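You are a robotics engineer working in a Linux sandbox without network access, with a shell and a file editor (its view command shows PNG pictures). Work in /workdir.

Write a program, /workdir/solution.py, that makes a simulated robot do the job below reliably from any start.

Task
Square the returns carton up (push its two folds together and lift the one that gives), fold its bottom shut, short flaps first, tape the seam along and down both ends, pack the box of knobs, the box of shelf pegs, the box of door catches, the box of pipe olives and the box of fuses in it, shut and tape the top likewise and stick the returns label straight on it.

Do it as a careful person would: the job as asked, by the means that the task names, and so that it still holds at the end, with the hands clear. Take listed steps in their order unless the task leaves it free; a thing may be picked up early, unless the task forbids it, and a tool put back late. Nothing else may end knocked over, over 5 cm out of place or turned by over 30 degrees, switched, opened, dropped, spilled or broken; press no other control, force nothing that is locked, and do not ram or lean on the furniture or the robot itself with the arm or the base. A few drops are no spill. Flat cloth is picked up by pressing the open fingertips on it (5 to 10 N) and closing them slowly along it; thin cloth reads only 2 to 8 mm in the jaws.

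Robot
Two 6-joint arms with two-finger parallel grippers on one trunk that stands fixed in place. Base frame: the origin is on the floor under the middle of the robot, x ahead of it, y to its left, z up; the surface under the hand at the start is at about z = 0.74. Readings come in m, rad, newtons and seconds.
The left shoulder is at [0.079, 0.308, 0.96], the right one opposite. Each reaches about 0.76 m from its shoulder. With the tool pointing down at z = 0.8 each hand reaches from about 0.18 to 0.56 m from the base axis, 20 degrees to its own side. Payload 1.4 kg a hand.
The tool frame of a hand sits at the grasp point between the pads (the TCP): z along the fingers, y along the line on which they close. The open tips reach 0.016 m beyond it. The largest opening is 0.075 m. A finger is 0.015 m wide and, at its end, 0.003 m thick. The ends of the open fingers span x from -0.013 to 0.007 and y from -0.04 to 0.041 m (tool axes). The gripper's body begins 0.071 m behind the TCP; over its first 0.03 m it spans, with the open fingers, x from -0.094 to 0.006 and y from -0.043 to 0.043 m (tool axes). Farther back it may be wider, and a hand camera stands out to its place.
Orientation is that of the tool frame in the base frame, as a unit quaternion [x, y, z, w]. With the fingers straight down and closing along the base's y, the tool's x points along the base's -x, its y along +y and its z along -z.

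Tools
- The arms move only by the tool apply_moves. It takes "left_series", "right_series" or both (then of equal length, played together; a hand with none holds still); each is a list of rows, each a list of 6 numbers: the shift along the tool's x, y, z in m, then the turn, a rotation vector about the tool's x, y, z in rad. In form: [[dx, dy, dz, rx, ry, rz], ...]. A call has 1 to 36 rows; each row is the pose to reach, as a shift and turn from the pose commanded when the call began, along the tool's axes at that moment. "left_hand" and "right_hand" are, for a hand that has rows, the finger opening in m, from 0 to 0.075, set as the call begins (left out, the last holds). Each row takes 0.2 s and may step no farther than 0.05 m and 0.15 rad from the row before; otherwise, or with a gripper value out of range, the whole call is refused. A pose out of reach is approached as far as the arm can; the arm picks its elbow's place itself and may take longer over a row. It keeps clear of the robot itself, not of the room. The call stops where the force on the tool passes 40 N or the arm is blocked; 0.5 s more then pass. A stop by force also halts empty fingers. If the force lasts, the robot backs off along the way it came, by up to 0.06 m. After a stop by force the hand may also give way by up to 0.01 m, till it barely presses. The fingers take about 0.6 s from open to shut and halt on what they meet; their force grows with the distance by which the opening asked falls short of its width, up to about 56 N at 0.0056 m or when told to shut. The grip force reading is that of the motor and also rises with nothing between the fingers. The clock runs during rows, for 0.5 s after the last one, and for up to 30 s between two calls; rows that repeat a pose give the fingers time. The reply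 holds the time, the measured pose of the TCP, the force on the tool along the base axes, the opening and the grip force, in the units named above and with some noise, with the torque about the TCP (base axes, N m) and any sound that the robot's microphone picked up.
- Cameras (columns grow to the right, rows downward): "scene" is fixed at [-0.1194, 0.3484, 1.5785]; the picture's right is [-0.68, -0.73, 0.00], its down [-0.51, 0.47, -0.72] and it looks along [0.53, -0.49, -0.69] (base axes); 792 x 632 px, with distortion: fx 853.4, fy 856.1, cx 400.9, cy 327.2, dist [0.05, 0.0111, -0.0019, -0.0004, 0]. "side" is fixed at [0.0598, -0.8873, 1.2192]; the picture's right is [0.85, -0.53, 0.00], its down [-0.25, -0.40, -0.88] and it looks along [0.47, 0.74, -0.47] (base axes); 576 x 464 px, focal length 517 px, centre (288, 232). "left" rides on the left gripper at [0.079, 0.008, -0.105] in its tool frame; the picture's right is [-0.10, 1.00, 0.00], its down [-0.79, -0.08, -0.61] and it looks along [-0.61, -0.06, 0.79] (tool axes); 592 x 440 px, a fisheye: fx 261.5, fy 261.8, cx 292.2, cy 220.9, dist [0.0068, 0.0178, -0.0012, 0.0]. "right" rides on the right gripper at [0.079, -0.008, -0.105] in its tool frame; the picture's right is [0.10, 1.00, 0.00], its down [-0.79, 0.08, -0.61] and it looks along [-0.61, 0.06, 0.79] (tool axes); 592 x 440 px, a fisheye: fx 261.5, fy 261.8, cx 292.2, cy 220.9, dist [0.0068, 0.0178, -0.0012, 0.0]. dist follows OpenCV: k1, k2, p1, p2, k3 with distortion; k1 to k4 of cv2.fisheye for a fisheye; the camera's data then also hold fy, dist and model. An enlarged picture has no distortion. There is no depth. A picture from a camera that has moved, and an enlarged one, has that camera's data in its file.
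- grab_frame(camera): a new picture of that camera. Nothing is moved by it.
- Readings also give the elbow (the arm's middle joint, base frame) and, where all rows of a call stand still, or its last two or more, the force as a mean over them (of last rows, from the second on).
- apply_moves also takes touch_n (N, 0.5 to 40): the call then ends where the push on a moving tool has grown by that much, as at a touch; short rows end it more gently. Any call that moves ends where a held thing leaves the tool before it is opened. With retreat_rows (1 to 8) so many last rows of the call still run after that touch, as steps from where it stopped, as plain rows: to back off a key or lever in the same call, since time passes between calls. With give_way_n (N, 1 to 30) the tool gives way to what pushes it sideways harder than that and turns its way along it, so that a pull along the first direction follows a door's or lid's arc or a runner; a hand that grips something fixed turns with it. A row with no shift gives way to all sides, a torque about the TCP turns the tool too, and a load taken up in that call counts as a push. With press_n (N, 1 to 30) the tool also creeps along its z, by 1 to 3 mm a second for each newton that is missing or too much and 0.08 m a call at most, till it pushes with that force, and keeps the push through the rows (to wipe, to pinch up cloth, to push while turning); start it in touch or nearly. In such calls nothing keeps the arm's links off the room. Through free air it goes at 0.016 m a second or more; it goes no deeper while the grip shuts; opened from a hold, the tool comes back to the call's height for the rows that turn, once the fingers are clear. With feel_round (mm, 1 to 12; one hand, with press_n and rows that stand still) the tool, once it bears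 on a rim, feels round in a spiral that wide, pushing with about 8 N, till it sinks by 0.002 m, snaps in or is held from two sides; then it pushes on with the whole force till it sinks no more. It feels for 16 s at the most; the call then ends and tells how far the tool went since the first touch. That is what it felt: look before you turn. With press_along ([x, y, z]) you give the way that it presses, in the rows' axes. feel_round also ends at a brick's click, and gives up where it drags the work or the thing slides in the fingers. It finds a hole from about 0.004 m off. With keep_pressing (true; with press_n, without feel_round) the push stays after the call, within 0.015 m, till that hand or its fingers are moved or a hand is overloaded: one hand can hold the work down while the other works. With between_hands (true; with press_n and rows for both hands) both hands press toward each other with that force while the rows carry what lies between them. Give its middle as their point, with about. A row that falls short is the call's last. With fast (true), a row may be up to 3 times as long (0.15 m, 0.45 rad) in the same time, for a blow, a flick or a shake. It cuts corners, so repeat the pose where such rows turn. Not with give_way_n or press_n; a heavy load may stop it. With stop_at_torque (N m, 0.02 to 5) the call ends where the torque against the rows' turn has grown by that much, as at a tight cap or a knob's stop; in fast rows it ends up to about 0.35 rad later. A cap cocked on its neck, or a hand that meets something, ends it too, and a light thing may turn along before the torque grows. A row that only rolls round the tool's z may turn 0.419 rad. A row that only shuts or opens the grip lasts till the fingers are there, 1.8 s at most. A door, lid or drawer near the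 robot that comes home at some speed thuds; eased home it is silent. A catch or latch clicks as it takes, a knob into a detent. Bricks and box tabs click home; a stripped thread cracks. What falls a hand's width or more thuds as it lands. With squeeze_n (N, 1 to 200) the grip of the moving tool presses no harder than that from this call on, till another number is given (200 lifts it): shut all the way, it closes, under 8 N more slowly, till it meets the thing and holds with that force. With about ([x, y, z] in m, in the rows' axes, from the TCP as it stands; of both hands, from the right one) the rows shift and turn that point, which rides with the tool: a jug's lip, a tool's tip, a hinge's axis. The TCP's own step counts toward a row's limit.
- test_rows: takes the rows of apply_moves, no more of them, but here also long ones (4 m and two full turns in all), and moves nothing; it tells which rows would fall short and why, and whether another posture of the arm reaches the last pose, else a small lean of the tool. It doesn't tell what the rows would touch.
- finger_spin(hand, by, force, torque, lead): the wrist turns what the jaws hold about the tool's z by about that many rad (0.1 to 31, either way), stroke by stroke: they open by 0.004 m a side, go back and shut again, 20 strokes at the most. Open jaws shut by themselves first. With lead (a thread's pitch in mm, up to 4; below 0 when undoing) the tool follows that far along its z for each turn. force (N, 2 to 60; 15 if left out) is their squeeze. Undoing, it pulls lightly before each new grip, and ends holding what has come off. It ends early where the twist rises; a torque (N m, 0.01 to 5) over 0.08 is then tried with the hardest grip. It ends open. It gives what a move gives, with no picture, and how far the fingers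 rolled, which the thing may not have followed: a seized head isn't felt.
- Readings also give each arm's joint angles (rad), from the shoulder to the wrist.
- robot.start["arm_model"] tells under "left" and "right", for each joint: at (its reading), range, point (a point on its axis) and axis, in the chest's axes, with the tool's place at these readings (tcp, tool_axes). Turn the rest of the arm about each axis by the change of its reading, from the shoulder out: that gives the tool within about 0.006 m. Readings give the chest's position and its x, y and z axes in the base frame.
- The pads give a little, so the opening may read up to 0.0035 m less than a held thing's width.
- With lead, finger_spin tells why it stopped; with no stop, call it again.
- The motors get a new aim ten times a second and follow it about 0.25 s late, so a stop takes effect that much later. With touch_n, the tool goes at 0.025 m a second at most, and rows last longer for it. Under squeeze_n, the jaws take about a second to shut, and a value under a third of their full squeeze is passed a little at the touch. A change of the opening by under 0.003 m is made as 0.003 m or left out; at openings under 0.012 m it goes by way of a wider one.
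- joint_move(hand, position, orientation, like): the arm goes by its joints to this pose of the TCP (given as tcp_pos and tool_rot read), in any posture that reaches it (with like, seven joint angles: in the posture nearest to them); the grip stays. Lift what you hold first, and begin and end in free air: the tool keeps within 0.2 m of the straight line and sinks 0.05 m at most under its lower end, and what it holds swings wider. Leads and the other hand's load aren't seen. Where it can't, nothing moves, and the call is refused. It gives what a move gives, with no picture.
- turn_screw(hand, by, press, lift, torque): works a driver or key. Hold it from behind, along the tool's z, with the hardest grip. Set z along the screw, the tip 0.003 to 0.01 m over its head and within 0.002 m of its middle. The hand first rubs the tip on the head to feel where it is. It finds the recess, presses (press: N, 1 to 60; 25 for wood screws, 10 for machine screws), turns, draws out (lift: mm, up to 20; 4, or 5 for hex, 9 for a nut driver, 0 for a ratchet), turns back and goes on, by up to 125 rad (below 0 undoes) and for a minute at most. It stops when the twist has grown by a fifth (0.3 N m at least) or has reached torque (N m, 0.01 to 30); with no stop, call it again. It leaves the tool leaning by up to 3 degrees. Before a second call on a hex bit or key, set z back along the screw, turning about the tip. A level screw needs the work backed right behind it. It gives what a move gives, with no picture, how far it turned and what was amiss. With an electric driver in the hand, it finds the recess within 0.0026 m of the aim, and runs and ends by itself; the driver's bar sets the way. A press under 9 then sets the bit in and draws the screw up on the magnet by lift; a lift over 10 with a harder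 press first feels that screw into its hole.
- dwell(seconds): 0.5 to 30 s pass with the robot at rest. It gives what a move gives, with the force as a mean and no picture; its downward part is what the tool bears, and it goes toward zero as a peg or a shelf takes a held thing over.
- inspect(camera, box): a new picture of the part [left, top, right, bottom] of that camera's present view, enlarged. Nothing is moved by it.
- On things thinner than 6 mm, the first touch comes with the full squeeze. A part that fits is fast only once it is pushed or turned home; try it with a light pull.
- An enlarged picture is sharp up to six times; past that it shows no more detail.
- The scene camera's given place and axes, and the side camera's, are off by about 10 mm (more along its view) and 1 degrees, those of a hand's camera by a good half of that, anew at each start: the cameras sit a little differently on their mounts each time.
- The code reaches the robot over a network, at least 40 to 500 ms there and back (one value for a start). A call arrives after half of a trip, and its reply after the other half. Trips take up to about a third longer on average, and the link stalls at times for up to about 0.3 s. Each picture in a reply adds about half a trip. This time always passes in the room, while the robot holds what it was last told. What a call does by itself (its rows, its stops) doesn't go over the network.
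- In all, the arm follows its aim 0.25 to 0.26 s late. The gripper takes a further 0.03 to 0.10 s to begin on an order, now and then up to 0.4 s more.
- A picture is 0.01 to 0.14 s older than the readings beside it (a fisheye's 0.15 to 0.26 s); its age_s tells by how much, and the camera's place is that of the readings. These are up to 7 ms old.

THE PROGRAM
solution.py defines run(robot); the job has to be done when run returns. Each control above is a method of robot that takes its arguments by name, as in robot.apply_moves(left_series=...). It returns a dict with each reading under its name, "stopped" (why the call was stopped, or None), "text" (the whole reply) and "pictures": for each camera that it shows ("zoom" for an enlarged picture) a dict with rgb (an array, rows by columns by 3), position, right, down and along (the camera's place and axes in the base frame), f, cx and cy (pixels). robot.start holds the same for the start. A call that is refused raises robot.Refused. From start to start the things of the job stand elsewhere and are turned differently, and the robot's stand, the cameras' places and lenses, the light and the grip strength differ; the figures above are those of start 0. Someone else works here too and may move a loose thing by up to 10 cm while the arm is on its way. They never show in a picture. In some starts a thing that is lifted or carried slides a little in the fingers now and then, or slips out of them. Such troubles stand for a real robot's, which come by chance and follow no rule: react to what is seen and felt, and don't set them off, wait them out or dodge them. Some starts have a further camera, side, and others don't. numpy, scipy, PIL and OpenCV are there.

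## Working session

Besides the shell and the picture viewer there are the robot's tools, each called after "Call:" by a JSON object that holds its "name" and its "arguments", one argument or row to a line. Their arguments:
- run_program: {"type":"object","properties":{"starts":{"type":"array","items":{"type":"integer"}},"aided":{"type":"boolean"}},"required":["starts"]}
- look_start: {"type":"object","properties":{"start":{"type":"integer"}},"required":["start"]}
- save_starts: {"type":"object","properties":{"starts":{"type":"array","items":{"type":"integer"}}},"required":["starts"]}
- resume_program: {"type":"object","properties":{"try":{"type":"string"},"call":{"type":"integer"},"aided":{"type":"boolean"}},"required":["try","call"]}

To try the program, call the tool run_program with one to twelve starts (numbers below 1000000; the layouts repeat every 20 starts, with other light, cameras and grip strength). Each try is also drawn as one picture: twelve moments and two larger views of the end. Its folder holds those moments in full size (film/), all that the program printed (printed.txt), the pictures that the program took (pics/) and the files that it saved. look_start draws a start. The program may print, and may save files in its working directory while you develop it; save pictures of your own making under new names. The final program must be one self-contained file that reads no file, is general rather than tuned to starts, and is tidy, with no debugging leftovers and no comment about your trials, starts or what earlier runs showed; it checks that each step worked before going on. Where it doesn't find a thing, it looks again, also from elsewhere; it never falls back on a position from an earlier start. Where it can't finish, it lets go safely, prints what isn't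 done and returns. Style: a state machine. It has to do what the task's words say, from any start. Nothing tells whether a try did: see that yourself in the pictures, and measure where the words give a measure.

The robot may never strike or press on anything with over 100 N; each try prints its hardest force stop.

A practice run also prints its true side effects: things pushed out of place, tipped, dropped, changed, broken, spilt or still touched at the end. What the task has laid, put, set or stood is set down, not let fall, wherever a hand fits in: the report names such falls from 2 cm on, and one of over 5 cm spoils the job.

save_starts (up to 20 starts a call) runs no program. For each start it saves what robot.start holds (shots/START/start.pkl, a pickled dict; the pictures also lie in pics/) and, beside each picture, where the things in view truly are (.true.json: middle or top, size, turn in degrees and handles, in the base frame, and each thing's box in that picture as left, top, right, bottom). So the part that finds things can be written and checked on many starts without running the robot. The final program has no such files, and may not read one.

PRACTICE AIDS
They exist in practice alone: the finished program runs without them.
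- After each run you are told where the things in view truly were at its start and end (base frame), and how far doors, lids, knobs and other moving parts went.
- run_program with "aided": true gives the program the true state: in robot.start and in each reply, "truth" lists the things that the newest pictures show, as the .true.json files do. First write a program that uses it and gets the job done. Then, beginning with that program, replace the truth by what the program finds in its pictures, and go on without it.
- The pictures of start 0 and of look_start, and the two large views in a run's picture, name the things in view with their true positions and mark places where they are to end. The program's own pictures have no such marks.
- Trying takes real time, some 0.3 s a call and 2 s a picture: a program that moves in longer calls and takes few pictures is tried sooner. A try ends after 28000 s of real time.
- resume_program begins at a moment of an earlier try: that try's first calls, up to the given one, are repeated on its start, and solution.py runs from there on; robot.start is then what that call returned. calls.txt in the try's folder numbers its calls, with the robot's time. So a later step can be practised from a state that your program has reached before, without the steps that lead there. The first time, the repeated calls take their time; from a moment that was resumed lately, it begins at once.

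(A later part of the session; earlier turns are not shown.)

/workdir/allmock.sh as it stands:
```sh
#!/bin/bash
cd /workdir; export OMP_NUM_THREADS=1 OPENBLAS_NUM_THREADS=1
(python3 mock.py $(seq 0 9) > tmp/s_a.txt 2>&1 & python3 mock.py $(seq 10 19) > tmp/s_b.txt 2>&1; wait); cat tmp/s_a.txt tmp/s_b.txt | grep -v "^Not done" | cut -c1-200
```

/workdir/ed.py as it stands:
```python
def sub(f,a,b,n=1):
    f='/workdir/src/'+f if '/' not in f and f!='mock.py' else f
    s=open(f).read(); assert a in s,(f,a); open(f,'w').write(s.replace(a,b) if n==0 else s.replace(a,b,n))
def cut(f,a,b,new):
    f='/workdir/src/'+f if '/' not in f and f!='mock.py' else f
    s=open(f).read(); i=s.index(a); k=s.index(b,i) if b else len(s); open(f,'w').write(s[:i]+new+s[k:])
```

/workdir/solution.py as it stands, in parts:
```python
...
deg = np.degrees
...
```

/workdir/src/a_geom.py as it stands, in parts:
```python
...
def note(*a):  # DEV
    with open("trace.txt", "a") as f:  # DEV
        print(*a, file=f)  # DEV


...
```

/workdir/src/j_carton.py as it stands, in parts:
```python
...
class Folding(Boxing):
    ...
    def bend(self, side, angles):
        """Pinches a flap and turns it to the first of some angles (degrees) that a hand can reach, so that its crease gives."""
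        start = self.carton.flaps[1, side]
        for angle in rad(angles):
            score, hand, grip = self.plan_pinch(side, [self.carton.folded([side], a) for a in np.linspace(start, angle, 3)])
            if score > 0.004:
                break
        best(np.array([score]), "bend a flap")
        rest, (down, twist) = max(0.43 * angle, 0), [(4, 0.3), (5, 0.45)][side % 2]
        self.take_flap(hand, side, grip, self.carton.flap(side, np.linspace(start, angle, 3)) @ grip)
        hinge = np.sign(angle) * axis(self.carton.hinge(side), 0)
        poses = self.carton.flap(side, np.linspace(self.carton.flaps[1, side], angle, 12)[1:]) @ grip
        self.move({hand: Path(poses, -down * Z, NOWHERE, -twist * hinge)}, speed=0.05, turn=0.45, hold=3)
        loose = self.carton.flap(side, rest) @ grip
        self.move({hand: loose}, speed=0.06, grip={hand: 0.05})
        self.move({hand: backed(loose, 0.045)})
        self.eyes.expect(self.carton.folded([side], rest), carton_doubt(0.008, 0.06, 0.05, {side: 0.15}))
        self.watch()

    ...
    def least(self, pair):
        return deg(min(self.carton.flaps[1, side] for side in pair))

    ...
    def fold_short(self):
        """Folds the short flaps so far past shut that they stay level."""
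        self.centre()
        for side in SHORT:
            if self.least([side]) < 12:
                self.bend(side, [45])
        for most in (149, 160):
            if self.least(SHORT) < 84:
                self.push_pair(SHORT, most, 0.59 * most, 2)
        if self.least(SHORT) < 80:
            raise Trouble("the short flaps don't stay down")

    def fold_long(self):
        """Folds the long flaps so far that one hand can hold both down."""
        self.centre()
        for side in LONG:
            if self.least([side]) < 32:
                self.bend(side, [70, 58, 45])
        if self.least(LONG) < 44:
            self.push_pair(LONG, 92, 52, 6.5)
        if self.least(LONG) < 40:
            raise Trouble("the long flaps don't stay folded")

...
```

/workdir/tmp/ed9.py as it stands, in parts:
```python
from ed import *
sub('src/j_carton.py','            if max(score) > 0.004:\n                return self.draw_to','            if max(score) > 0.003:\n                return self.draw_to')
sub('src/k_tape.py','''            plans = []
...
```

```bash
cd /workdir && cat src/k_tape.py
```

```text
# ----------------------------------------------------------------------------
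# Taping. The right hand draws the gun over the carton from its +x end to its -x end, the handle leading,
# while the left hand holds the flaps and the carton down.
# ----------------------------------------------------------------------------
AT_END, LANDING, ON_TOP, DOWN_THE_END = END + ROLLER, END - 0.015, LID + ROLLER, LID - 0.052
HOLDING, STEADYING, BRACED = vec(2, 0, -15), vec(0, -2.5, -13), vec(-2, -1.5, -14)


def handle_grip(place, lean, side, cant=0.0):
    """The tool in the gun's frame, leaning toward the roller and canted round the handle.
    Its camera is on the roller's side, or (-1) on the other."""
    R = rot(X, cant) @ axes(vec(np.sin(lean), 0, -np.cos(lean)), x=times(side, X))
    return pose(vec(place, HANDLE[1], 0.008 * np.abs(cant) - 0.002), R)


HANDLE_OPENING = 0.054
WORKING_GRIP = handle_grip(-0.19, rad(22), 1)


def gun_at(carton, x, z, tilt):
    """The gun with its roller at a place in the plane of the seam, its handle raised by some angle (degrees)."""
    ahead = vec(np.cos(rad(tilt)), 0, -np.sin(rad(tilt)))
    side = vec(np.sin(rad(tilt)), 0, np.cos(rad(tilt)))
    return carton.T @ pose(vec(x, 0, z), columns(ahead, side, np.cross(ahead, side)))


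def gun_way(first, last):
    """Places, tilts and pushes of the gun: up the first end, along the top, over the edge, down the other end,
    the cut, and away."""
    x = vec(AT_END, AT_END, 0.075, 0, ROLLER - END, -END, -AT_END - 0.012, -AT_END, -AT_END, -AT_END - 0.03)
    z = vec(DOWN_THE_END, LID, *[ON_TOP] * 3, ON_TOP + 0.008, ON_TOP, *[DOWN_THE_END] * 3)
    tilt = vec(first, first, first - 20, (first + last) / 2 - 10, last + 10, last, last, last, 60, 55)
    return x, z, tilt, vec((-6, -6, 0, 0, 0, 0, 0, 6, 5, 0), 0, (0, 0, -7, -7, -7, 0, 0, 0, 0, 0))


class Taping(Folding):
    def rate_handle(self, poses):
        """How well the right hand can come down on the lying gun in each of some poses."""
        return self.rate("right", chained(over(poses, 0.07), poses), HANDLE_OPENING, ("table", GUN), gripped=self.room["table"])

    def free_for_gun(self, ways):
        """For each row of places, whether the gun can go through them; it may be touching something now."""
        gun = self.things[GUN]
        room = self.room_at(gun, np.concatenate([gun.T[None], ways.reshape(-1, 4, 4)]), [GUN])
        return room[1:].reshape(ways.shape[:2]).min(1) > min(room[0] - 0.004, 0.004)

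    def tow_gun(self, goal):
        """Draws the gun by a fingertip behind the boss of its hub, so that its handle comes nearer to a goal."""
        gun, arm = self.things[GUN], self.arms["right"]
        hub, way = at(gun.T, HUB + 0.026 * Z), at(goal, HANDLE) - at(gun.T, HANDLE)
        aside, far, turn, lean = (v[:, 0] for v in choices(rad(np.arange(-90, 91, 30)), (0.04, 0.07, 0.1), rad([-20, 0, 20]),
                                                           rad(np.arange(0, 66, 5))))
        ahead = heading(yaw_of(way) + aside)
        start, pull = tip_at(hub - 0.022 * ahead, aimed(yaw_of(hub - SHOULDER["right"]) + turn, lean)), times(far, ahead)
        poses = np.stack([raised(start, 0.035), start, shifted(start, pull)], 1)
        room = self.rate("right", poses, but=[GUN])
        free = self.free_for_gun(shifted(gun.T, times(vec(0.5, 1), pull[:, None])))
        score = 1 - norm(way - pull) + 2 * np.minimum(room, 0.012) - 0.01 * lean + 5 * self.whim(len(room))
        k = best(np.where(free & (room > 0.002), score, -1), "reach the gun")
        note("  tow", pull[k].round(3), deg(lean[k]), room[k].round(3))  # DEV
        self.approach("right", poses[k], 0)
        if not self.confirm(GUN, "right"):
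            raise Moved("the tape gun isn't where it was thought to be")
        _, start, end = shifted(poses[k], at(self.things[GUN].T, HUB) - at(gun.T, HUB))
        self.move({"right": raised(start, 0.015)})
        self.settle("right")
        self.move({"right": raised(start, -0.004)}, speed=0.04)
        self.move({"right": Path(chained(start, start, end), times(vec(0, 3, 3), ahead[k]) - 4 * Z)}, speed=0.05, hold=1)
        self.move({"right": raised(arm.now, vec(0, 0.05))})
        self.enter(GUN, self.things[GUN].placed(shifted(self.things[GUN].T, pull[k])))
        self.confirm(GUN, "right")

    def shift_gun(self, places, worth):
        """Takes the gun to the best of some places, or part of the way there: close over the table, or,
        if only a canted hand reaches it, along the table in a grip too light to roll it. Where no grip
        will do, it is towed."""
        def way(place, share):
            return between(gun.T @ pose(HANDLE), place @ pose(HANDLE), share) @ pose(-HANDLE)

        gun, arm, shares, stages = self.things[GUN], self.arms["right"], vec(1, 0.65, 0.35), vec(0.25, 0.5, 0.75)
        keep = np.argsort(-worth)[:150]
        goal = places[keep[0]] if len(keep) else self.taken_from.get(GUN, gun.T)
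        places, worth = way(places[keep, None], shares).reshape(-1, 4, 4), (worth[keep, None] - 0.1 * (1 - shares)).ravel()
        free = self.free_for_gun(way(places[:, None], np.append(stages, 1)))
        places, worth = places[free], worth[free]
        place, lean, side, cant = choices((-0.195, -0.235, -0.275), rad([-34, -22, -10, 0, 10, 22, 34, 46]), (1, -1),
                                          rad([0, -12, -28, -42, -54, 12, 28, 42]))
        grips = handle_grip(place, lean, side, cant)
        balls = arm.balls(arm.linkage.inverse(gun.T @ grips[:, 0])[0], HANDLE_OPENING)
        picks = np.minimum(self.rate_handle(gun.T @ grips), 0.011 + gaps_of(balls, gun.bounds()[1:], gripped=gun.bounds()))
        ease = 1.5 * np.minimum(picks, 0.016) + (0.2 * place - 0.04 * np.abs(cant) - 0.015 * np.abs(lean))[:, 0]
        ease += self.whim(len(picks)) - 0.03 * self.misses(GUN, grips[:, 0])
        plans = []
        for i in [i for i in np.argsort(-ease) if picks[i] > 0.003 and len(places)]:
            room = np.minimum(self.rate_handle(places[:, None] @ grips[i]),
                              self.rate("right", way(places[:, None], stages) @ grips[i], 0.02, ("table", GUN)))
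            score = np.where(room > 0.003, ease[i] + np.minimum(room, 0.014) + worth + 1, -1)
            if score.max() > 0:
                plans.append((score.max(), i, np.argmax(score)))
            if len(plans) == 10:
                break
        if not plans:
            return self.tow_gun(goal)
        _, i, k = max(plans)
        note("  gun to", origin(places[k]).round(3), deg(yaw_of(axis(places[k], 0))).round(), worth[k].round(3), picks[i].round(3), place[i], deg(lean[i]), side[i], deg(cant[i]))  # DEV
        dragged = abs(cant[i, 0]) > rad(20)
        self.grasp("right", GUN, grips[i, 0], HANDLE_OPENING, squeeze=18 if dragged else None)
        gun = self.things[GUN]
        poses = way(places[k], np.linspace(0, 1, 9)) @ grips[i, 0]
        if dragged:
            arm.weight = 0.0
            self.move({"right": Path(poses, 2 * unit(origin(poses[-1]) - origin(poses[0])), NOWHERE)}, speed=0.06, turn=0.35, hold=1)
        else:
            self.move({"right": raised(poses, 0.012)}, speed=0.08, turn=0.5, hold=1)
        self.leave("right", places[k], HANDLE_OPENING)

    def gun_places(self, reach, turns):
        """Free places for the gun round the one where it was found, and how far they are from that."""
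        line = np.linspace(-reach, reach, 15 if reach > 0.03 else 5)
        dx, dy, turn = choices(line, line, turns)
        middle = self.taken_from.get(GUN, self.things[GUN].T) @ pose(GUN_MIDDLE)
        places = (shifted(middle, vec(dx, dy, 0)) @ pose(R=rot(Z, turn)) @ pose(-GUN_MIDDLE))[:, 0]
        zone = [block(site, LENGTH + 0.3, WIDTH + 0.15, 0.3) for site in (self.bottom_site, self.top_site) if reach > 0.03]
        free = self.room_at(self.things[GUN], places, [GUN], zone) > 0.015
        return places[free], (np.hypot(dx, dy) + 0.08 * np.abs(turn))[free, 0]

    def resting_places(self):
        """Places where the gun can be taken and laid down in the working grip."""
        places, far = self.gun_places(0.22, rad(np.arange(0, 101, 10)))
        room = self.rate_handle(places[:, None] @ WORKING_GRIP)
        return places[room > 0.008], (np.minimum(room, 0.018) - 0.1 * far)[room > 0.008]

    def berth(self):
        """The room that the gun needs on its way to the best of those places."""
        gun, (places, worth) = self.things[GUN], self.resting_places()
        way = between(gun.T, places[np.argmax(worth)], vec(0.5, 1)) if len(places) else []
        return [(T, half + 0.02) for place in way for T, half in gun.placed(place).bounds()]

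    def take_gun(self):
        for _ in range(6):
            if self.rate_handle(self.things[GUN].T @ WORKING_GRIP[None, None])[0] < 0.004:
                self.shift_gun(*self.resting_places())
        self.pick("right", GUN, WORKING_GRIP, HANDLE_OPENING)

    def lay_gun(self):
        places, worth = self.resting_places()
        self.put("right", places[best(worth + 1, "lay the gun down")], HANDLE_OPENING)

    def stow_gun(self):
        """Puts the gun back as it was found."""
        for _ in range(6):
            distance, angle = gap(self.things[GUN].T @ pose(GUN_MIDDLE), self.taken_from[GUN] @ pose(GUN_MIDDLE))
            if distance < 0.026 and angle < rad(14):
                return
            places, far = self.gun_places(0.014, rad([-8, -4, 0, 4, 8]))
            self.shift_gun(places, -0.6 * far)
        raise Trouble("the gun isn't back in its place")

    def plan_taping(self, carton):
        """The gun's tilts at the two ends, and the left hand's holds: across the seam, beside it, and behind the gun.
        The last has to be near the middle, or the gun would spin the carton round it."""
        shut, right, left = carton.folded(range(4), SHUT), self.arms["right"], self.arms["left"]
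        gun, in_hand = Gun(), inv(WORKING_GRIP)
        held = np.column_stack([at(in_hand, gun.balls()[:, :3]), gun.balls()[:, 3]])
        first, last = choices((95, 100, 105, 110), (20, 25, 30, 35))
        x, z, tilt, push = gun_way(first[:, 0], last[:, 0])
        poses = gun_at(carton, x, z, tilt) @ WORKING_GRIP
        wrench = (Path(poses, np.tile(along(carton.T, push), (len(poses), 1)), origin(in_hand)).wrench
                  + Path(poses, (gun.weight - right.weight) * Z, at(in_hand, gun.middle)).wrench).reshape(len(poses), -1, 6)
        room = self.rate("right", poses, 0.02, ["carton", GUN], touched=shut.blocks(), held=held, wrench=wrench)
        k = int(np.argmax(np.minimum(room, 0.015) - 0.0002 * (np.abs(first - 105) + np.abs(last - 30))[:, 0]))
        postures = right.bearing(poses[k], wrench[k])
        (middles, radii), (commanded, _) = (right.linkage.balls(Q, 0.02, held) for Q in postures)

        def hold(poses, width, force, stages, cost, **exempt):
            """The robot keeps the arms apart as they are commanded, which is well ahead of where they press."""
            other = middles[stages].reshape(-1, 3), np.tile(radii, len(middles[stages]))
            wrench = np.append(along(carton.T, force), NOWHERE)
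            room = np.minimum(self.rate("left", chained(raised(poses, 0.073), poses), width, ["carton", GUN], other=other, **exempt),
                              self.rate("left", poses, width, list(self.room), wrench=wrench))
            told = left.bearing(poses[:, 0], wrench)[1]
            strain = left.strain(poses[:, 0], told)
            room, fine = np.minimum(room, 0.1 - 0.095 * strain), room > -0.01
            told_other = commanded[stages, :FINGERS.stop].reshape(-1, 3), np.tile(radii[:FINGERS.stop], len(middles[stages]))
            for Q in (told[fine], left.linkage.inverse(raised(poses[fine, 0], 0.035))[0]):
                P, sizes = left.balls(Q)
                room[fine] = np.minimum(room[fine], off_balls(P[:, :BODY.start], sizes[:BODY.start], *told_other) - 0.023)
            i = int(np.argmax(2 * np.minimum(room, 0.016) - 0.014 * strain - cost[:, 0] + self.whim(len(cost))))
            return room[i], inv(carton.T) @ poses[i, 0]

        x, lean, tip, turn, face = choices((-0.01, -0.03, -0.05, -0.07), rad(np.arange(0, 46, 5)), rad([-8, 0, 8]), rad([-15, 0, 15]), (0, math.pi))
        across = hold(carton.T @ tip_at(vec(x, 0, LID), rot(X, tip) @ aimed(turn, lean, face)), OPEN, 1.2 * HOLDING, slice(3),
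                      0.05 * np.abs(x + 0.03) + 0.02 * np.abs(tip) + 0.015 * np.abs(turn), gripped=shut.blocks())
        x, yaw, lean, roll = choices((-0.1, -0.08, -0.06, -0.04, -0.02), rad(np.arange(-130, -19, 10)),
                                     rad(np.arange(30, 73, 7)), rad(np.arange(-180, 180, 30)))
        beside = hold(tip_at(at(carton.T, vec(x, 0.064, LID)), aimed(yaw, lean, roll)), 0, STEADYING, slice(2, 7),
                      0.1 * np.abs(x + 0.04), touched=shut.blocks())
        x, y, yaw, lean, roll = choices((-0.07, -0.05, -0.03), (0.012, 0.03, 0.048), rad(np.arange(-140, -59, 10)),
                                        rad(np.arange(35, 71, 7)), rad(np.arange(-180, 180, 30)))
        behind = hold(tip_at(at(carton.T, vec(x, y, LID)), aimed(yaw, lean, roll)), 0, BRACED, slice(6, None),
                      0.15 * np.abs(x + 0.03) + 0.4 * y, touched=shut.blocks())
        rooms, holds = zip(across, beside, behind)
        note("  taping", first[k], last[k], room[k].round(3), *(f"| {r:.3f} {at(T, TIP)[:2].round(3)} {axis(T, 2).round(2)}" for r, T in zip(rooms, holds)))  # DEV
        return min(room[k], *rooms), (first[k, 0], last[k, 0]), holds

    def set_for_taping(self):
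        """Where the arms have little room for taping the carton, draws it to a place where they have more:
        at its site or, failing that, toward the other one."""
        self.watch()
        for _ in range(2):
            room = self.plan_taping(self.carton)[0]
            if room > (0.008, 0.004)[self.tries[self.state] % 2] and gap(self.carton.T, self.set_at(self.site).T)[0] < 0.05:
                return
            plans, other = [], self.bottom_site if self.site is self.top_site else self.top_site
            for site in between(self.site, other, vec(0, 0.5, 1)):
                for k, (x, turn) in enumerate(((0.004, 1), (0.014, 4), (-0.01, -1), (0.025, 6))):
                    goal = self.set_at(nudged(site, vec(x, -0.004, 0, 0, 0, rad(turn))))
                    plans.append((self.plan_taping(goal)[0] - 0.001 * k, goal))
                most, goal = max(plans, key=lambda plan: plan[0])
                if max(most, room) > -0.003:
                    break
            if most < min(room + 0.003, 0.01):
                return
            self.draw_to(goal)

    def hold_flaps(self, hold):
        """Presses both long flaps down with the open left hand, then narrows it to the seam."""
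        self.travel({"left": raised(self.carton.T @ hold, 0.072)}, {"left": OPEN}, margin=0.015)
        self.confirm_carton(["left"])
        T, push = self.carton.T @ hold, along(self.carton.T, HOLDING)
        self.move({"left": raised(T, 0.066)})
        self.settle("left")
        self.move({"left": Path(raised(T, vec(0.045, 0.02, 0)), times(vec(0.13, 0.67, 1.2), push))}, speed=0.06)
        if self.off_course("left")[2] > 0.018:
            raise Trouble("the flaps haven't gone down")
        self.eyes.expect(self.carton.folded(range(4), SHUT), carton_doubt(0.006, 0.04, 0.03, dict.fromkeys(LONG, 0.05)))
        self.watch(["left"])
        aside = abs(at(inv(self.carton.T) @ self.arms["left"].now, TIP)[1])
        note("  hold aside", round(aside, 4))  # DEV
        if aside > 0.016:
            raise Trouble("the left hand has slid off the seam")
        self.move({"left": Path(T, push)}, grip={"left": 0.028 + 1.6 * aside}, hold=3)
        self.eyes.expect(self.carton.folded(range(4), SHUT), carton_doubt(0.004, 0.03, 0.02))

    def gauge_gun(self):
        """Looks at the gun in the hand, for where its roller is."""
        name, grip, width = self.holding["right"]
        tool = self.arms["right"].now
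        gun = HeldGun(tool, grip)
        views = self.views(corners(gun.bounds()), ["right"])
        for view in views:
            view.screen = view.screen[:-len(self.arms["right"].held)]
        fit = self.eyes.refine(gun, views, vec(0.003, 0.001, 0.003, 0.01, 0.05, 0.01), self.screens(), 0, starts=(30, 4, 1))
        self.show("gauge", views, fit)  # DEV
        note("  roller in hand off by", (1000 * at(inv(gun.T), origin(fit.thing.T))).round(1))  # DEV
        if fit.share < 0.25:
            raise Slipped("the gun has slipped in the hand")
        if fit.share > 0.4:
            self.holding["right"] = name, inv(fit.thing.T) @ tool, width

    def roller(self):
        """Where the gun's roller is, in the carton's frame."""
        p = origin(inv(self.carton.T) @ self.arms["right"].now @ inv(self.holding["right"][1]))
        note("    roller", (1000 * p).round(), self.heard.count("rip"), "snap" in self.heard)  # DEV
        return p

    def draw(self, x, z, tilt, push=NOWHERE, speed=0.04, lead=NOWHERE, brace=None, hold=0):
        """Takes the roller through some places with some push, and has the left hand change its own to brace."""
        grip = self.holding["right"][1]
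        poses = shifted(gun_at(self.carton, np.atleast_1d(x), z, np.asarray(tilt, float)) @ grip, along(self.carton.T, lead))
        paths = {"right": Path(poses, along(self.carton.T, push), origin(inv(grip)))}
        if brace is not None:
            paths["left"] = Path(self.arms["left"].goal, along(self.carton.T, brace))
        self.move(paths, speed, 0.45, hold=hold)
        self.check_hold("right")

    def roll_end(self, end, start, stop, tilt, brace):
        """Rolls up or down an end of the carton; again, if the roller slips over the edge or too little tape
        is heard to come off. Gives the roller's distance along the carton."""
        for attempt, force in enumerate((6, 6.5, 7)):
            self.heard = []
            self.draw(end * (AT_END + 0.012), start, tilt, speed=0.06)
            self.settle("right")
            self.draw(end * (AT_END - 0.006), start, tilt)
            x, lead = self.roller()[0], NOWHERE
            for share in (0.5, 1):
                self.draw(x, start, tilt, -end * share * force * X, 0.08, lead, brace)
                there = self.roller()
                lead = -min(2 * max(there[2] - start, 0), 0.025) * Z
                if abs(there[0] - x) > 0.02:
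                    start -= 0.005 * (start > stop)
                    break
            else:
                self.draw(x, stop, tilt, -end * force * X, lead=lead * (start < stop), hold=1)
                there = self.roller()
                if abs(there[0] - x) < 0.02 and (self.heard.count("rip") >= 2 or attempt):
                    return x
            clear = there[2] + 0.012 * (there[2] > LID)
            self.draw(vec(there[0], end * (AT_END + 0.012)), clear, tilt, speed=0.08)
            self.eyes.loosen(carton_doubt(0.005, 0.05))
            self.watch(["left"])
        raise Trouble("the roller doesn't stay on the carton's end")

    def roll_top(self, start, places, z, tilts, lead=NOWHERE):
        """Presses the roller on the seam, rolls it from place to place, steering by where it has got to,
        and eases off."""
        self.draw(start, z, np.interp(start, *tilts), vec(-1.5, 0, -8), 0.08, lead * Y, hold=1)
        for x in places:
            self.draw(x, z, np.interp(x, *tilts), -7.5 * Z, 0.05, lead)
            there = self.roller()
            lead = np.clip(lead + (vec(x, 0, 0) - there) * (0.8, 0.6, 0), -0.02, 0.02)
            if abs(there[0] - x) > 0.045 or abs(there[1]) > 0.03 or there[2] < z - 0.025:
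                raise Trouble("the roller has left the seam")
        self.draw(there[0], z, np.interp(x, *tilts), -1.5 * Z, 0.08)
        return lead

    def start_strip(self, first, on_top):
        """Tapes up the first end and over the edge. Gives the roller's height on the top, and its lead there."""
        self.gauge_gun()
        self.watch()
        x = self.roll_end(1, DOWN_THE_END, LID - 0.012, first, HOLDING + 0.5 * X)
        self.draw(x, self.roller()[2], first, speed=0.08, brace=HOLDING - X)
        self.heard = []
        self.draw(vec(x + 0.004, x, LANDING), vec(LID, LID + 0.026, LID + 0.022), first - vec(0, 5, 10), speed=0.06)
        self.settle("right")
        self.draw(LANDING, ON_TOP - 0.006, first - 10)
        z = min(self.roller()[2], ON_TOP - 0.002)
        lead = self.roll_top(LANDING, (0.085, 0.062), z, on_top)
        if "rip" not in self.heard:
            raise Trouble("no tape comes off on the seam")
        return z, lead

    def tape(self):
        """One strip: up the first end, along the seam, down the other end, and the cut."""
        self.set_for_taping()
        self.take_gun()
        score, (first, last), (across, beside, behind) = self.plan_taping(self.carton)
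        best(np.array([score + 0.006]), "tape the carton where it stands")
        xs, zs, tilts, _ = gun_way(first, last)
        self.approach("right", gun_at(self.carton, xs[:3] + vec(0.035, 0, 0), zs[:3], tilts[:3]) @ WORKING_GRIP, margin=0.018)
        self.check_hold("right")
        unheld, on_top = self.carton, (xs[4:0:-1], tilts[4:0:-1])
        try:
            self.hold_flaps(across)
            z, lead = self.start_strip(first, on_top)
        except Trouble:
            self.eyes.expect(unheld.placed(self.carton.T), carton_doubt(0.004, 0.03))
            raise
        self.shift_hold(beside)
        self.roll_top(self.roller()[0] + 0.005, (0.025, -0.015, -0.055, -0.085, -0.1, xs[4]), z, on_top, lead)
        self.draw(xs[5:7], z + vec(0.008, 0), last, speed=0.06)
        self.shift_hold(behind)
        x = self.roll_end(-1, z - 0.023, DOWN_THE_END, last, BRACED)
        self.cut(x)
        self.taped = self.state
        self.draw(x - vec(0, 0.03), DOWN_THE_END, 55, speed=0.08, brace=STEADYING)
        self.lift_left()
        self.travel({"left": PARKED["left"]})
        self.draw(x - 0.035, LID + 0.04, 55, speed=0.12)
        self.lay_gun()

    def lift_left(self):
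        """Lifts the left hand off the carton and draws it back a little, away from the other arm."""
        T = self.arms["left"].now
        self.move({"left": chained(T, raised(T, 0.02), shifted(T, 0.055 * Z - (0.04, 0.04, 0) * axis(T, 2)))}, speed=0.12)

    def shift_hold(self, hold):
        """Takes the left hand off the carton and presses it down elsewhere with a fingertip."""
        self.lift_left()
        self.travel({"left": raised(self.carton.T @ hold, 0.035)}, {"left": 0}, margin=0.012)
        self.eyes.loosen(carton_doubt(0.004, 0.04, flaps=dict.fromkeys(LONG, 0.06)))
        self.watch(["left"])
        away, push = np.sign(at(hold, TIP)[0] - self.roller()[0]) * X, along(self.carton.T, STEADYING)
        outward = (0.066 - at(hold, TIP)[1]) * Y
        for aside in (NOWHERE, 0.012 * away, outward, outward - 0.014 * away, 0.025 * away):
            T = self.carton.T @ shifted(hold, aside)
            with contextlib.suppress(Crowded):
                return self.move({"left": Path(chained(raised(T, 0.02), T, T), times(vec(0, 0, 1), push))}, speed=0.08, tested=True)
        raise Trouble("the left hand finds no room on the carton")

    def cut(self, x):
        """Tilts the gun against the end till its blade is heard to part the tape."""
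        self.heard = []
        for tilt, force in ((45, 4), (56, 5), (66, 6), (75, 6)):
            there = self.roller()[0]
            if "snap" in self.heard:
                return
            if there > x + 0.03:
                raise Trouble("the roller has slipped off the carton's end")
            self.draw(there, DOWN_THE_END, tilt, force * X, speed=0.05)

    def taped_share(self, line, hand, normal):
        """How much of a line on the carton shows tape: it has another colour than the card beside it, or a glare."""
        P = at(self.carton.T, line[:, None, None] + times([(-0.01, -0.014, -0.037, -0.046), (0.01, 0.014, 0.037, 0.046)], Y) + 0.002 * normal)
        self.face(hand, P[::4, 0, 0], along(self.carton.T, normal), 0.7)
        view = self.eyes.take(hand)
        tones, seen = view.sample(P, self.carton.blocks())
        more = tones[:, :, :2].mean(2) - tones[:, :, 2:].mean(2)
        more[..., 0] = 0.5 * np.maximum(more[..., 0], 0)
        seen = seen.all(2)
        shown = (norm(more) * seen).sum(1) > 0.06 * seen.sum(1)
        note("  tape", "".join("?" if not s.any() else str(int(np.clip(30 * m[s].mean(), 0, 9))) for m, s in zip(norm(more), seen)))  # DEV
        im = view.rgb.copy(); [cv2.circle(im, tuple(p.round().astype(int).tolist()), 1, (0, 255, 0), -1) for p in view.project(P[::3]).reshape(-1, 2)]; cv2.imwrite(f"see/{self.calls():04d}_tape.jpg", im[:, :, ::-1])  # DEV
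        return shown[seen.any(1)].mean() if seen.any() else 0.0

    def check_tape(self):
        self.stand_back()
        self.eyes.loosen(carton_doubt(0.006, 0.05, flaps=dict.fromkeys(LONG, 0.04)))
        self.watch()
        if self.least(LONG) < 70:
            return False
        self.eyes.carton = self.carton.folded(range(4), SHUT)
        down = LID - np.arange(0.006, 0.034, 0.003)
        return (self.taped_share(vec(np.arange(0.006 - END, END - 0.005, 0.004), 0, LID), "right", Z) > 0.92
                and self.taped_share(vec(END, 0, down), "right", X) > 0.75
                and self.taped_share(vec(-END, 0, down), "left", -X) > 0.75)
```

```bash
cd /workdir && python3 - <<'E'
from ed import *
sub('j_carton.py','''            if self.least([side]) < 32:
                self.bend(side, [70, 58, 45])
''','''            if self.least([side]) < 12:
                self.bend(side, [70, 64, 58, 45])
            elif self.least([side]) < 33 and self.tries[self.state] % 2:
                self.bend(side, [70, 64])
''')
sub('j_carton.py','''        rest, (down, twist) = max(0.43 * angle, 0), [(4, 0.3), (5, 0.45)][side % 2]
''','''        note("  bend", side, hand, deg(angle), round(score, 4))  # DEV
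        rest, (down, twist) = max(0.72 * angle - 0.23, 0), [(4, 0.3), (5, 0.45)][side % 2]
''')
E
cat mk.sh; nproc; time SEED=2 RETRY=1 timeout 560 ./allmock.sh | head -40; grep -h "^ *bend [13]" tmp/mock/?/trace.txt tmp/mock/1?/trace.txt | awk '{print $2,$3,$4}' | sort | uniq -c
```

```text
#!/bin/bash
# mk.sh ['python lines to append']  -> solution.py = library + dev helpers + settings
cd /workdir; cat src/*.py > solution.py; printf '%s\n' "$@" >> solution.py; python3 -m py_compile solution.py
2
0 The carton is packed, taped and labelled.
1 The carton is packed, taped and labelled.
2 The carton is packed, taped and labelled.
3 The carton is packed, taped and labelled.
4 The carton is packed, taped and labelled.
5 The carton is packed, taped and labelled.
6 The carton is packed, taped and labelled.
7 The carton is packed, taped and labelled.
8 The carton is packed, taped and labelled.
9 The carton is packed, taped and labelled.
   mem 489
10 The carton is packed, taped and labelled.
11 The carton is packed, taped and labelled.
12 The carton is packed, taped and labelled.
13 The carton is packed, taped and labelled.
14 The carton is packed, taped and labelled.
15 The carton is packed, taped and labelled.
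16 The carton is packed, taped and labelled.
17 The carton is packed, taped and labelled.
18 The carton is packed, taped and labelled.
19 The carton is packed, taped and labelled.
   mem 502
     20 1 left 64.0
     20 1 left 70.0
     19 3 left 45.0
      1 3 left 58.00000000000001
     20 3 left 70.0
real	2m26.040s
user	4m29.623s
sys	0m15.123s
```

```bash
cd /workdir && grep -h -E "^ *(bend [13]|pinch [13])|=== (BOTTOM|TOP)_LONG" tmp/mock/3/trace.txt tmp/mock/12/trace.txt | cut -c1-120; grep -h -E "pinch [13]|=== (BOTTOM|TOP)_LONG" runs/092_start497/trace.txt | cut -c1-120 | head -30
```

```text
=== BOTTOM_LONG t=232 calls 98 pics 72 cpu 3
  pinch 1 left 0.0128 [0.1   0.    0.074] [-0.98  0.   -0.17]
  bend 1 left 70.0 0.0128
  pinch 3 left 0.0152 [-0.1    0.     0.074] [ 0.94  0.   -0.34]
  bend 3 left 70.0 0.0152
=== TOP_LONG t=682 calls 311 pics 182 cpu 10
  pinch 1 left 0.0002 [0.05  0.    0.074] [-0.98  0.   -0.17]
  pinch 1 left 0.0126 [0.1   0.    0.074] [-0.87  0.   -0.5 ]
  bend 1 left 64.0 0.0126
  pinch 3 left -0.0006 [-0.1    0.     0.074] [ 0.98  0.   -0.17]
  pinch 3 left -0.0013 [-0.1    0.     0.074] [ 0.98  0.   -0.17]
  pinch 3 left -0.0012 [-0.1    0.     0.074] [ 0.98  0.   -0.17]
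  pinch 3 left 0.0135 [-0.1    0.     0.074] [ 0.98  0.   -0.17]
  bend 3 left 45.0 0.0135
=== BOTTOM_LONG t=243 calls 100 pics 72 cpu 3
  pinch 1 left 0.0128 [0.1   0.    0.074] [-0.98  0.   -0.17]
  bend 1 left 70.0 0.0128
  pinch 3 left 0.0152 [-0.1    0.     0.074] [ 0.94  0.   -0.34]
  bend 3 left 70.0 0.0152
=== TOP_LONG t=799 calls 364 pics 206 cpu 12
  pinch 1 left 0.0004 [0.05  0.    0.074] [-1.  0. -0.]
  pinch 1 left 0.0126 [0.1   0.    0.074] [-0.87  0.   -0.5 ]
  bend 1 left 64.0 0.0126
  pinch 3 left -0.0006 [-0.1    0.     0.074] [ 0.98  0.   -0.17]
  pinch 3 left -0.0013 [-0.1    0.     0.074] [ 0.98  0.   -0.17]
  pinch 3 left 0.0033 [-0.1    0.     0.074] [ 1.  0. -0.]
  pinch 3 left 0.0135 [-0.1    0.     0.074] [ 0.98  0.   -0.17]
  bend 3 left 45.0 0.0135
=== BOTTOM_LONG call 207 t=246.1 real 389
  pinch 1 left 0.0152 [0.1   0.    0.074] [-0.98  0.   -0.17]
  pinch 3 left 0.0152 [-0.1    0.     0.074] [ 0.98  0.   -0.17]
  pinch 1 right 0.0163 [0.1   0.    0.074] [-0.77  0.   -0.64]
  pinch 3 left 0.0017 [-0.1    0.     0.074] [ 1.  0. -0.]
=== TOP_LONG call 692 t=830.5 real 1332
  pinch 1 left 0.0156 [0.1   0.    0.074] [-0.94  0.   -0.34]
  pinch 3 left 0.0152 [-0.1    0.     0.074] [ 0.98  0.   -0.17]
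=== TOP_LONG call 744 t=891.7 real 1464
=== TOP_LONG call 750 t=893.4 real 1470
  pinch 1 right 0.0163 [0.1   0.    0.074] [-0.77  0.   -0.64]
  pinch 3 left -0.0005 [-0.1    0.     0.074] [ 0.98  0.   -0.17]
```

```bash
cd /workdir && cat src/b_room.py | sed -n 1,115p; sed -n 1,200p src/a_geom.py | grep -n -A14 "def balls\|^HAND_BALLS\|^FINGER\|^BODY" | head -90
```

```text
# ----------------------------------------------------------------------------
# Keeping clear. The arms are chains of balls, the things in the room are blocks.
# ----------------------------------------------------------------------------
TABLE = 0.74


def block(T, *size):
    """A block round the origin of T."""
    return T, vec(*size) / 2


def corners(blocks):
    signs = np.hstack(choices(*[(-1, 1)] * 3))
    return np.concatenate([at(T, signs * half) for T, half in blocks])


def spread(blocks):
    """Twenty-five points across the middle of each block."""
    return np.concatenate([at(T, np.hstack(choices(*[np.linspace(-1, 1, 5)] * 2, [0])) * half) for T, half in blocks])


FIXTURES = {"robot": [block(pose((0.035, 0, 0.6)), 0.273, 0.92, 0.6), block(pose((-0.05, 0, 1.2)), 0.1, 0.1, 1)],
            "table": [block(pose((0.7, 0, TABLE - 0.1)), 1.2, 3, 0.2)]}


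def off_blocks(P, blocks):
    """Distance from points to the nearest of some blocks, below zero inside."""
    flat = P.reshape(-1, 3).T
    least = np.full(flat.shape[1], 1.0)
    for T, half in blocks:
        d = np.abs(T[:3, :3].T @ (flat - T[:3, 3:])) - half[:, None]
        out = np.maximum(d, 0)
        least = np.minimum(least, np.sqrt((out * out).sum(0)) + np.minimum(d.max(0), 0))
    return least.reshape(P.shape[:-1])


def off_balls(P, radii, middles, sizes):
    """For each posture, the least gap between two sets of balls."""
    if P.ndim > middles.ndim == 2 and len(P) > 1 and P.size * len(sizes) > 6e6:
        return np.concatenate([off_balls(half, radii, middles, sizes) for half in np.array_split(P, 2)])
    square = dot(P, P)[..., None] + dot(middles, middles)[..., None, :] - 2 * P @ np.swapaxes(middles, -1, -2)
    return (np.sqrt(np.maximum(square, 0)) - radii[:, None] - sizes).min((-1, -2))


def gaps_of(balls, solid, touched=(), gripped=(), other=None):
    """The least gap of an arm in each posture, to itself, to blocks and to other balls. The fingertips and
    what they hold may meet the blocks that are touched, the whole fingers those that are gripped."""
    P, radii = balls
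    first = FORE.start - 3
    least = off_balls(P[..., BODY.start:, :], radii[BODY.start:], P[..., :4, :], radii[:4])
    for blocks, last in ((solid, None), (touched, TIPS.start), (gripped, FINGERS.start)):
        if len(blocks):
            least = np.minimum(least, (off_blocks(P[..., first:last, :], blocks) - radii[first:last]).min(-1))
    if len(radii) > FINGERS.stop:
        held, arm = slice(FINGERS.stop, None), slice(FORE.stop)
        least = np.minimum(least, off_balls(P[..., held, :], radii[held], P[..., arm, :], radii[arm]))
    if other is not None:
        least = np.minimum(least, off_balls(P, radii, *other))
    return least


def joint_line(a, b, step=0.04):
    return np.linspace(a, b, 2 + int(np.abs(b - a).max() / step))


def joint_distance(a, b):
    return norm((a - b) * (1, 1, 0.8, 0.5, 0.4, 0.25))


def route(start, goal, gaps, margin):
    """Postures along a way through joint space on which all kinds of gaps keep the margin,
    but for near its two ends; or None."""
    ends = np.array([start, goal])
    at_ends = np.minimum(gaps(ends) - 0.002, margin)
    rng = np.random.default_rng(0)

    def free(a, b):
        Q = joint_line(a, b)
        need = np.minimum(margin, (at_ends + 0.06 * joint_distance(Q[:, None], ends)[..., None]).min(1))
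        return bool((gaps(Q) >= need).all())

    def branch(tree, i):
        return [] if i < 0 else branch(tree, tree[1][i]) + [tree[0][i]]

    def shortened(way):
        for _ in range(40):
            if len(way) < 3:
                break
            i, j = np.sort(rng.choice(len(way) - 1, 2, replace=False))
            a, b = (way[k] + (way[k + 1] - way[k]) * rng.choice([0, rng.random(), 1]) for k in (i, j))
            if free(a, b):
                way = way[:i + 1] + [a, b] + way[j + 1:]
                way = [q for k, q in enumerate(way) if k == 0 or joint_distance(q, way[k - 1]) > 1e-9]
        return np.concatenate([[start]] + [joint_line(a, b)[1:] for a, b in zip(way, way[1:])])

    if free(start, goal):
        return joint_line(start, goal)
    trees = [([start], [-1]), ([goal], [-1])]
    for turn in range(900):
        grown, other = trees[turn % 2], trees[1 - turn % 2]
        wish = ends[rng.integers(2)] + rng.normal(size=6) * rng.choice([0.15, 0.4, 0.9])
        wish = np.clip(wish, JOINT_LOW + 0.08, JOINT_HIGH - 0.08)
        i = int(np.argmin(joint_distance(np.array(grown[0]), wish)))
        new = grown[0][i] + (wish - grown[0][i]) * min(1.0, 0.4 / joint_distance(wish, grown[0][i]))
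        if not free(grown[0][i], new):
            continue
        grown[0].append(new)
        grown[1].append(i)
        j = int(np.argmin(joint_distance(np.array(other[0]), new)))
        if free(new, other[0][j]):
            way = branch(grown, len(grown[0]) - 1) + branch(other, j)[::-1]
            return shortened(way if turn % 2 == 0 else way[::-1])
    return None
```

```bash
cd /workdir && python3 - <<'E'
from ed import *
sub('j_carton.py','self.bend(side, [70, 64, 58, 45])','self.bend(side, [70, 58, 45])')
E
cp -r src bak/src_094; diff -r bak/src_092 bak/src_093 -x __pycache__; cat tmp/e_turn.py
```

```text
diff -r -x __pycache__ bak/src_092/d_things.py bak/src_093/d_things.py
72a73,74
> STEEL = Colour((3.9, 6), (-200, 200), (-1, 0.24))
> OVER = pose(HANDLE - 0.003 * Z, rot(X, math.pi)) @ pose(-HANDLE)
75a78
>     """The tape gun. It can be towed by a fingertip on its crown, so far behind the boss that stands there."""
79a83
>     upturned, crown, boss = False, HUB + 0.026 * Z, 0.022
83a88,90
>     def postures(self):
>         return [Gun(), UpturnedGun()]
> 
102a110,135
> 
> 
> class UpturnedGun(Gun):
>     """The gun on its roll, with the side plate uppermost. Its frame is the gun's, turned over round the handle."""
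>     heart, middle = HANDLE, at(OVER, GUN_MIDDLE)
>     upturned, crown, boss = True, at(OVER, (-0.11, 0.042, -GUN_HEIGHT)), 0.0
> 
>     def blocks(self):
>         plate = self.T @ OVER @ pose(-0.028 * Z)
>         return [*Gun.blocks(self.placed(self.T @ OVER)), block(plate @ pose((-0.126, 0.0435, 0)), 0.096, 0.047, 0.002),
>                 block(plate @ lying(-0.108, 0.023, 0, rad(-10)), 0.124, 0.03, 0.002)]
> 
>     def bounds(self):
>         return Gun.bounds(self.placed(self.T @ OVER))
> 
>     def balls(self):
>         balls = super().balls()
>         return np.column_stack([at(OVER, balls[:, :3]), balls[:, 3]])
> 
>     def seamless(self):
>         out = super().seamless()
>         out[3, [1, 2]] = out[4, [0, 1, 3]] = True
>         return out
> 
>     def likeness(self, inner, outer, part):
>         return np.where(part > 2, STEEL(inner) * (1 - STEEL(outer)), super().likeness(inner, outer, part))
diff -r -x __pycache__ bak/src_092/k_tape.py bak/src_093/k_tape.py
20a21,26
> # To be turned over, the gun is held so far along its handle with so light a squeeze, and lifted by so much.
> # The hand then comes down on this arc to where the gun is to lie.
> PIVOT, SWINGING, HANGING = -0.24, 14, 0.232
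> SPANS, ANY_TURN = (0, 0.1, 0.2, 0.3), rad(np.arange(-180, 180, 20))
> ARC = vec((0.29, 0.29, 0.24, 0.188, 0.11, 0.048, 0.01, 0, 0), 0, (HANGING, 0.214, 0.216, 0.211, 0.178, 0.118, 0.043, 0.012, 0))
> 
50c56
<         """Draws the gun by a fingertip behind the boss of its hub, so that its handle comes nearer to a goal."""
---
>         """Draws the gun by a fingertip, so that its handle comes nearer to a goal."""
52c58
<         hub, way = at(gun.T, HUB + 0.026 * Z), at(goal, HANDLE) - at(gun.T, HANDLE)
---
>         hub, way = at(gun.T, gun.crown), at(goal, HANDLE) - at(gun.T, HANDLE)
56c62
<         start, pull = tip_at(hub - 0.022 * ahead, aimed(yaw_of(hub - SHOULDER["right"]) + turn, lean)), times(far, ahead)
---
>         start, pull = tip_at(hub - gun.boss * ahead, aimed(yaw_of(hub - SHOULDER["right"]) + turn, lean)), times(far, ahead)
66c72
<         _, start, end = shifted(poses[k], at(self.things[GUN].T, HUB) - at(gun.T, HUB))
---
>         _, start, end = shifted(poses[k], at(self.things[GUN].T, gun.crown) - hub)
119c125,180
<     def gun_places(self, reach, turns):
---
>     def swings(self, places, side, spans):
>         """For the gun lying at each of some places, the best poses of the hand on the pivot of its handle and with
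>         the gun hanging from that, some way toward the roller; and how well the hand can take both."""
>         lean, span = choices(rad(np.arange(-70, 71, 14)), spans)
>         low = places[:, None] @ handle_grip(PIVOT, rad([-22, -10, 0, 10, 22, 34, 46]), side)
>         high = places[:, None] @ shifted(handle_grip(PIVOT, lean, side), vec(span, 0, HANGING))[:, 0]
>         rooms = (self.rate_handle(low.reshape(-1, 1, 4, 4)).reshape(low.shape[:2]),
>                  self.rate("right", high.reshape(-1, 1, 4, 4), 0.02, [GUN]).reshape(high.shape[:2]))
>         low, high = (T[np.arange(len(T)), room.argmax(1)] for T, room in zip((low, high), rooms))
>         return low, high, np.minimum(*(room.max(1) for room in rooms))
> 
>     def plan_turn(self, turned):
>         """The grip, the hand's way up and over, its way down, and the place where the gun is then to lie; or None."""
>         gun, linkage, plans = self.things[GUN], self.arms["right"].linkage, []
>         places, far = self.gun_places(turned, 0.22, ANY_TURN)
>         for side in (1, -1):
>             (start,), (top,), (lift,) = self.swings(gun.T[None], side, SPANS)
>             if lift < 0.004 or not len(places):
>                 continue
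>             ends, tops, room = self.swings(places, -side, ARC[0, 0])
>             score = np.minimum(room, min(lift, 0.014)) - 0.05 * far + self.whim(len(far))
>             for k in [k for k in np.argsort(-score) if room[k] > 0.004][:60]:
>                 across = linkage.forward(joint_line(*linkage.inverse(chained(top, tops[k]))[0], 0.15))
>                 way = chained(between(raised(start, 0.04), top, vec(0, 0.3, 0.6)), across)
>                 arc = pose(origin(ends[k]) + along(places[k], ARC), between(ends[k], tops[k], ARC[:, 2] / HANGING)[:, :3, :3])
>                 hanging = origin(across)[:, None] - times(vec(0.12, 0.18, 0.24), Z)
>                 if (self.rate("right", chained(way, arc[:-2])[None], 0.02, [GUN])[0] > 0.003
>                         and origin(across)[:, 2].min() > TABLE + HANGING + 0.01 and np.abs(axis(across, 1)[:, 2]).max() < 0.35
>                         and off_blocks(hanging, self.blocks((*FIXTURES, GUN))).min() > 0.07):
>                     plans.append((score[k], inv(gun.T) @ start, way, arc, places[k]))
>                     break
>         return max(plans, key=lambda plan: plan[0])[1:] if plans else None
> 
>     def turn_gun(self):
>         """Turns the gun over. In a light grip on its handle it swings down as it is lifted; then it is stood on
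>         its roller and laid down the other way. If that can't be done where it lies, it is shifted."""
>         gun, arm = self.things[GUN], self.arms["right"]
>         turned = gun.postures()[not gun.upturned]
>         plan = self.plan_turn(turned)
>         if not plan:
>             places, far = self.gun_places(gun, 0.22, ANY_TURN)
>             room = self.swings(places, -1, SPANS)[2]
>             return self.shift_gun(places[room > 0.008], (np.minimum(room, 0.018) - 0.1 * far)[room > 0.008])
>         grip, way, arc, place = plan
>         note("  turn gun to", origin(place).round(3), deg(yaw_of(axis(place, 0))).round(), axis(grip, 2).round(2), axis(grip, 0).round(2), origin(way[3]).round(2), axis(way[3], 2).round(2), axis(arc[0], 2).round(2), axis(arc[-1], 2).round(2), len(way), np.abs(axis(way, 1)[:, 2]).max().round(2))  # DEV
>         self.approach("right", chained(over(gun.T @ grip, 0.07), way, arc), HANDLE_OPENING)
>         self.grasp("right", GUN, grip, HANDLE_OPENING, squeeze=SWINGING)
>         arm.take(0.8 * gun.weight, NOWHERE)
>         self.move({"right": way}, turn=0.5, hold=2)
>         self.check_hold("right")
>         arm.let_go()
>         self.move({"right": arc[1:-1]}, speed=0.08)
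>         self.things[GUN], self.holding["right"] = turned, (GUN, inv(place) @ arc[-1], arm.width)
>         self.leave("right", place, HANDLE_OPENING)
> 
>     def gun_places(self, gun, reach, turns, also=()):
125,126c186
<         zone = [block(site, LENGTH + 0.3, WIDTH + 0.15, 0.3) for site in (self.bottom_site, self.top_site) if reach > 0.03]
<         free = self.room_at(self.things[GUN], places, [GUN], zone) > 0.015
---
>         free = self.room_at(gun, places, [GUN], also) > 0.015
131c191,192
<         places, far = self.gun_places(0.22, rad(np.arange(0, 101, 10)))
---
>         zone = [block(site, LENGTH + 0.3, WIDTH + 0.15, 0.3) for site in (self.bottom_site, self.top_site)]
>         places, far = self.gun_places(Gun(), 0.22, rad(np.arange(0, 101, 10)), zone)
142,143c203,206
<         for _ in range(6):
<             if self.rate_handle(self.things[GUN].T @ WORKING_GRIP[None, None])[0] < 0.004:
---
>         for _ in range(8):
>             if self.things[GUN].upturned:
>                 self.turn_gun()
>             elif self.rate_handle(self.things[GUN].T @ WORKING_GRIP[None, None])[0] < 0.004:
145c208,210
<         self.pick("right", GUN, WORKING_GRIP, HANDLE_OPENING)
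---
>             else:
>                 return self.pick("right", GUN, WORKING_GRIP, HANDLE_OPENING)
>         raise Trouble("the gun doesn't lie ready to hand")
153c218
<         for _ in range(6):
---
>         for _ in range(8):
155c220,225
<             if distance < 0.026 and angle < rad(14):
---
>             if self.things[GUN].upturned:
>                 self.turn_gun()
>             elif distance > 0.026 or angle > rad(14):
>                 places, far = self.gun_places(Gun(), 0.014, rad([-8, -4, 0, 4, 8]))
>                 self.shift_gun(places, -0.6 * far)
>             else:
157,158d226
<             places, far = self.gun_places(0.014, rad([-8, -4, 0, 4, 8]))
<             self.shift_gun(places, -0.6 * far)
def EXPERIMENT(self):
    global SWINGING
    SWINGING = (14, 10, 20)[dev_start() % 3]
    self.survey()
    self.bottom_site, self.top_site = self.choose_site(BOTTOM_SITES, 0.16), self.choose_site(TOP_SITES, 0.1)
    self.state = State.STOW
    def look():
        g = self.things[GUN]
        self.face("right", corners(g.blocks()), Z, 0.95)
        v = self.eyes.take("right"); note("TRUTH", [t for n, t in self.eyes.truth.items() if "gun" in n], "believed", g.upturned, at(g.T, HANDLE).round(3), deg(yaw_of(axis(g.T, 0))))
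        self.confirm(GUN, "right")
    for goal in (True, False, True, False):
        for k in range(6):
            if self.things[GUN].upturned == goal: break
            try: self.turn_gun()
            except self.mishaps as t:
                note("!!! TROUBLE", t, __import__("traceback").format_exc()[-300:]); self.tries[self.state] += 1; self.back_off()
        self.checkpoint()
        try: look()
        except self.mishaps as t: note("!!! look", t)
    self.stow_gun()
```

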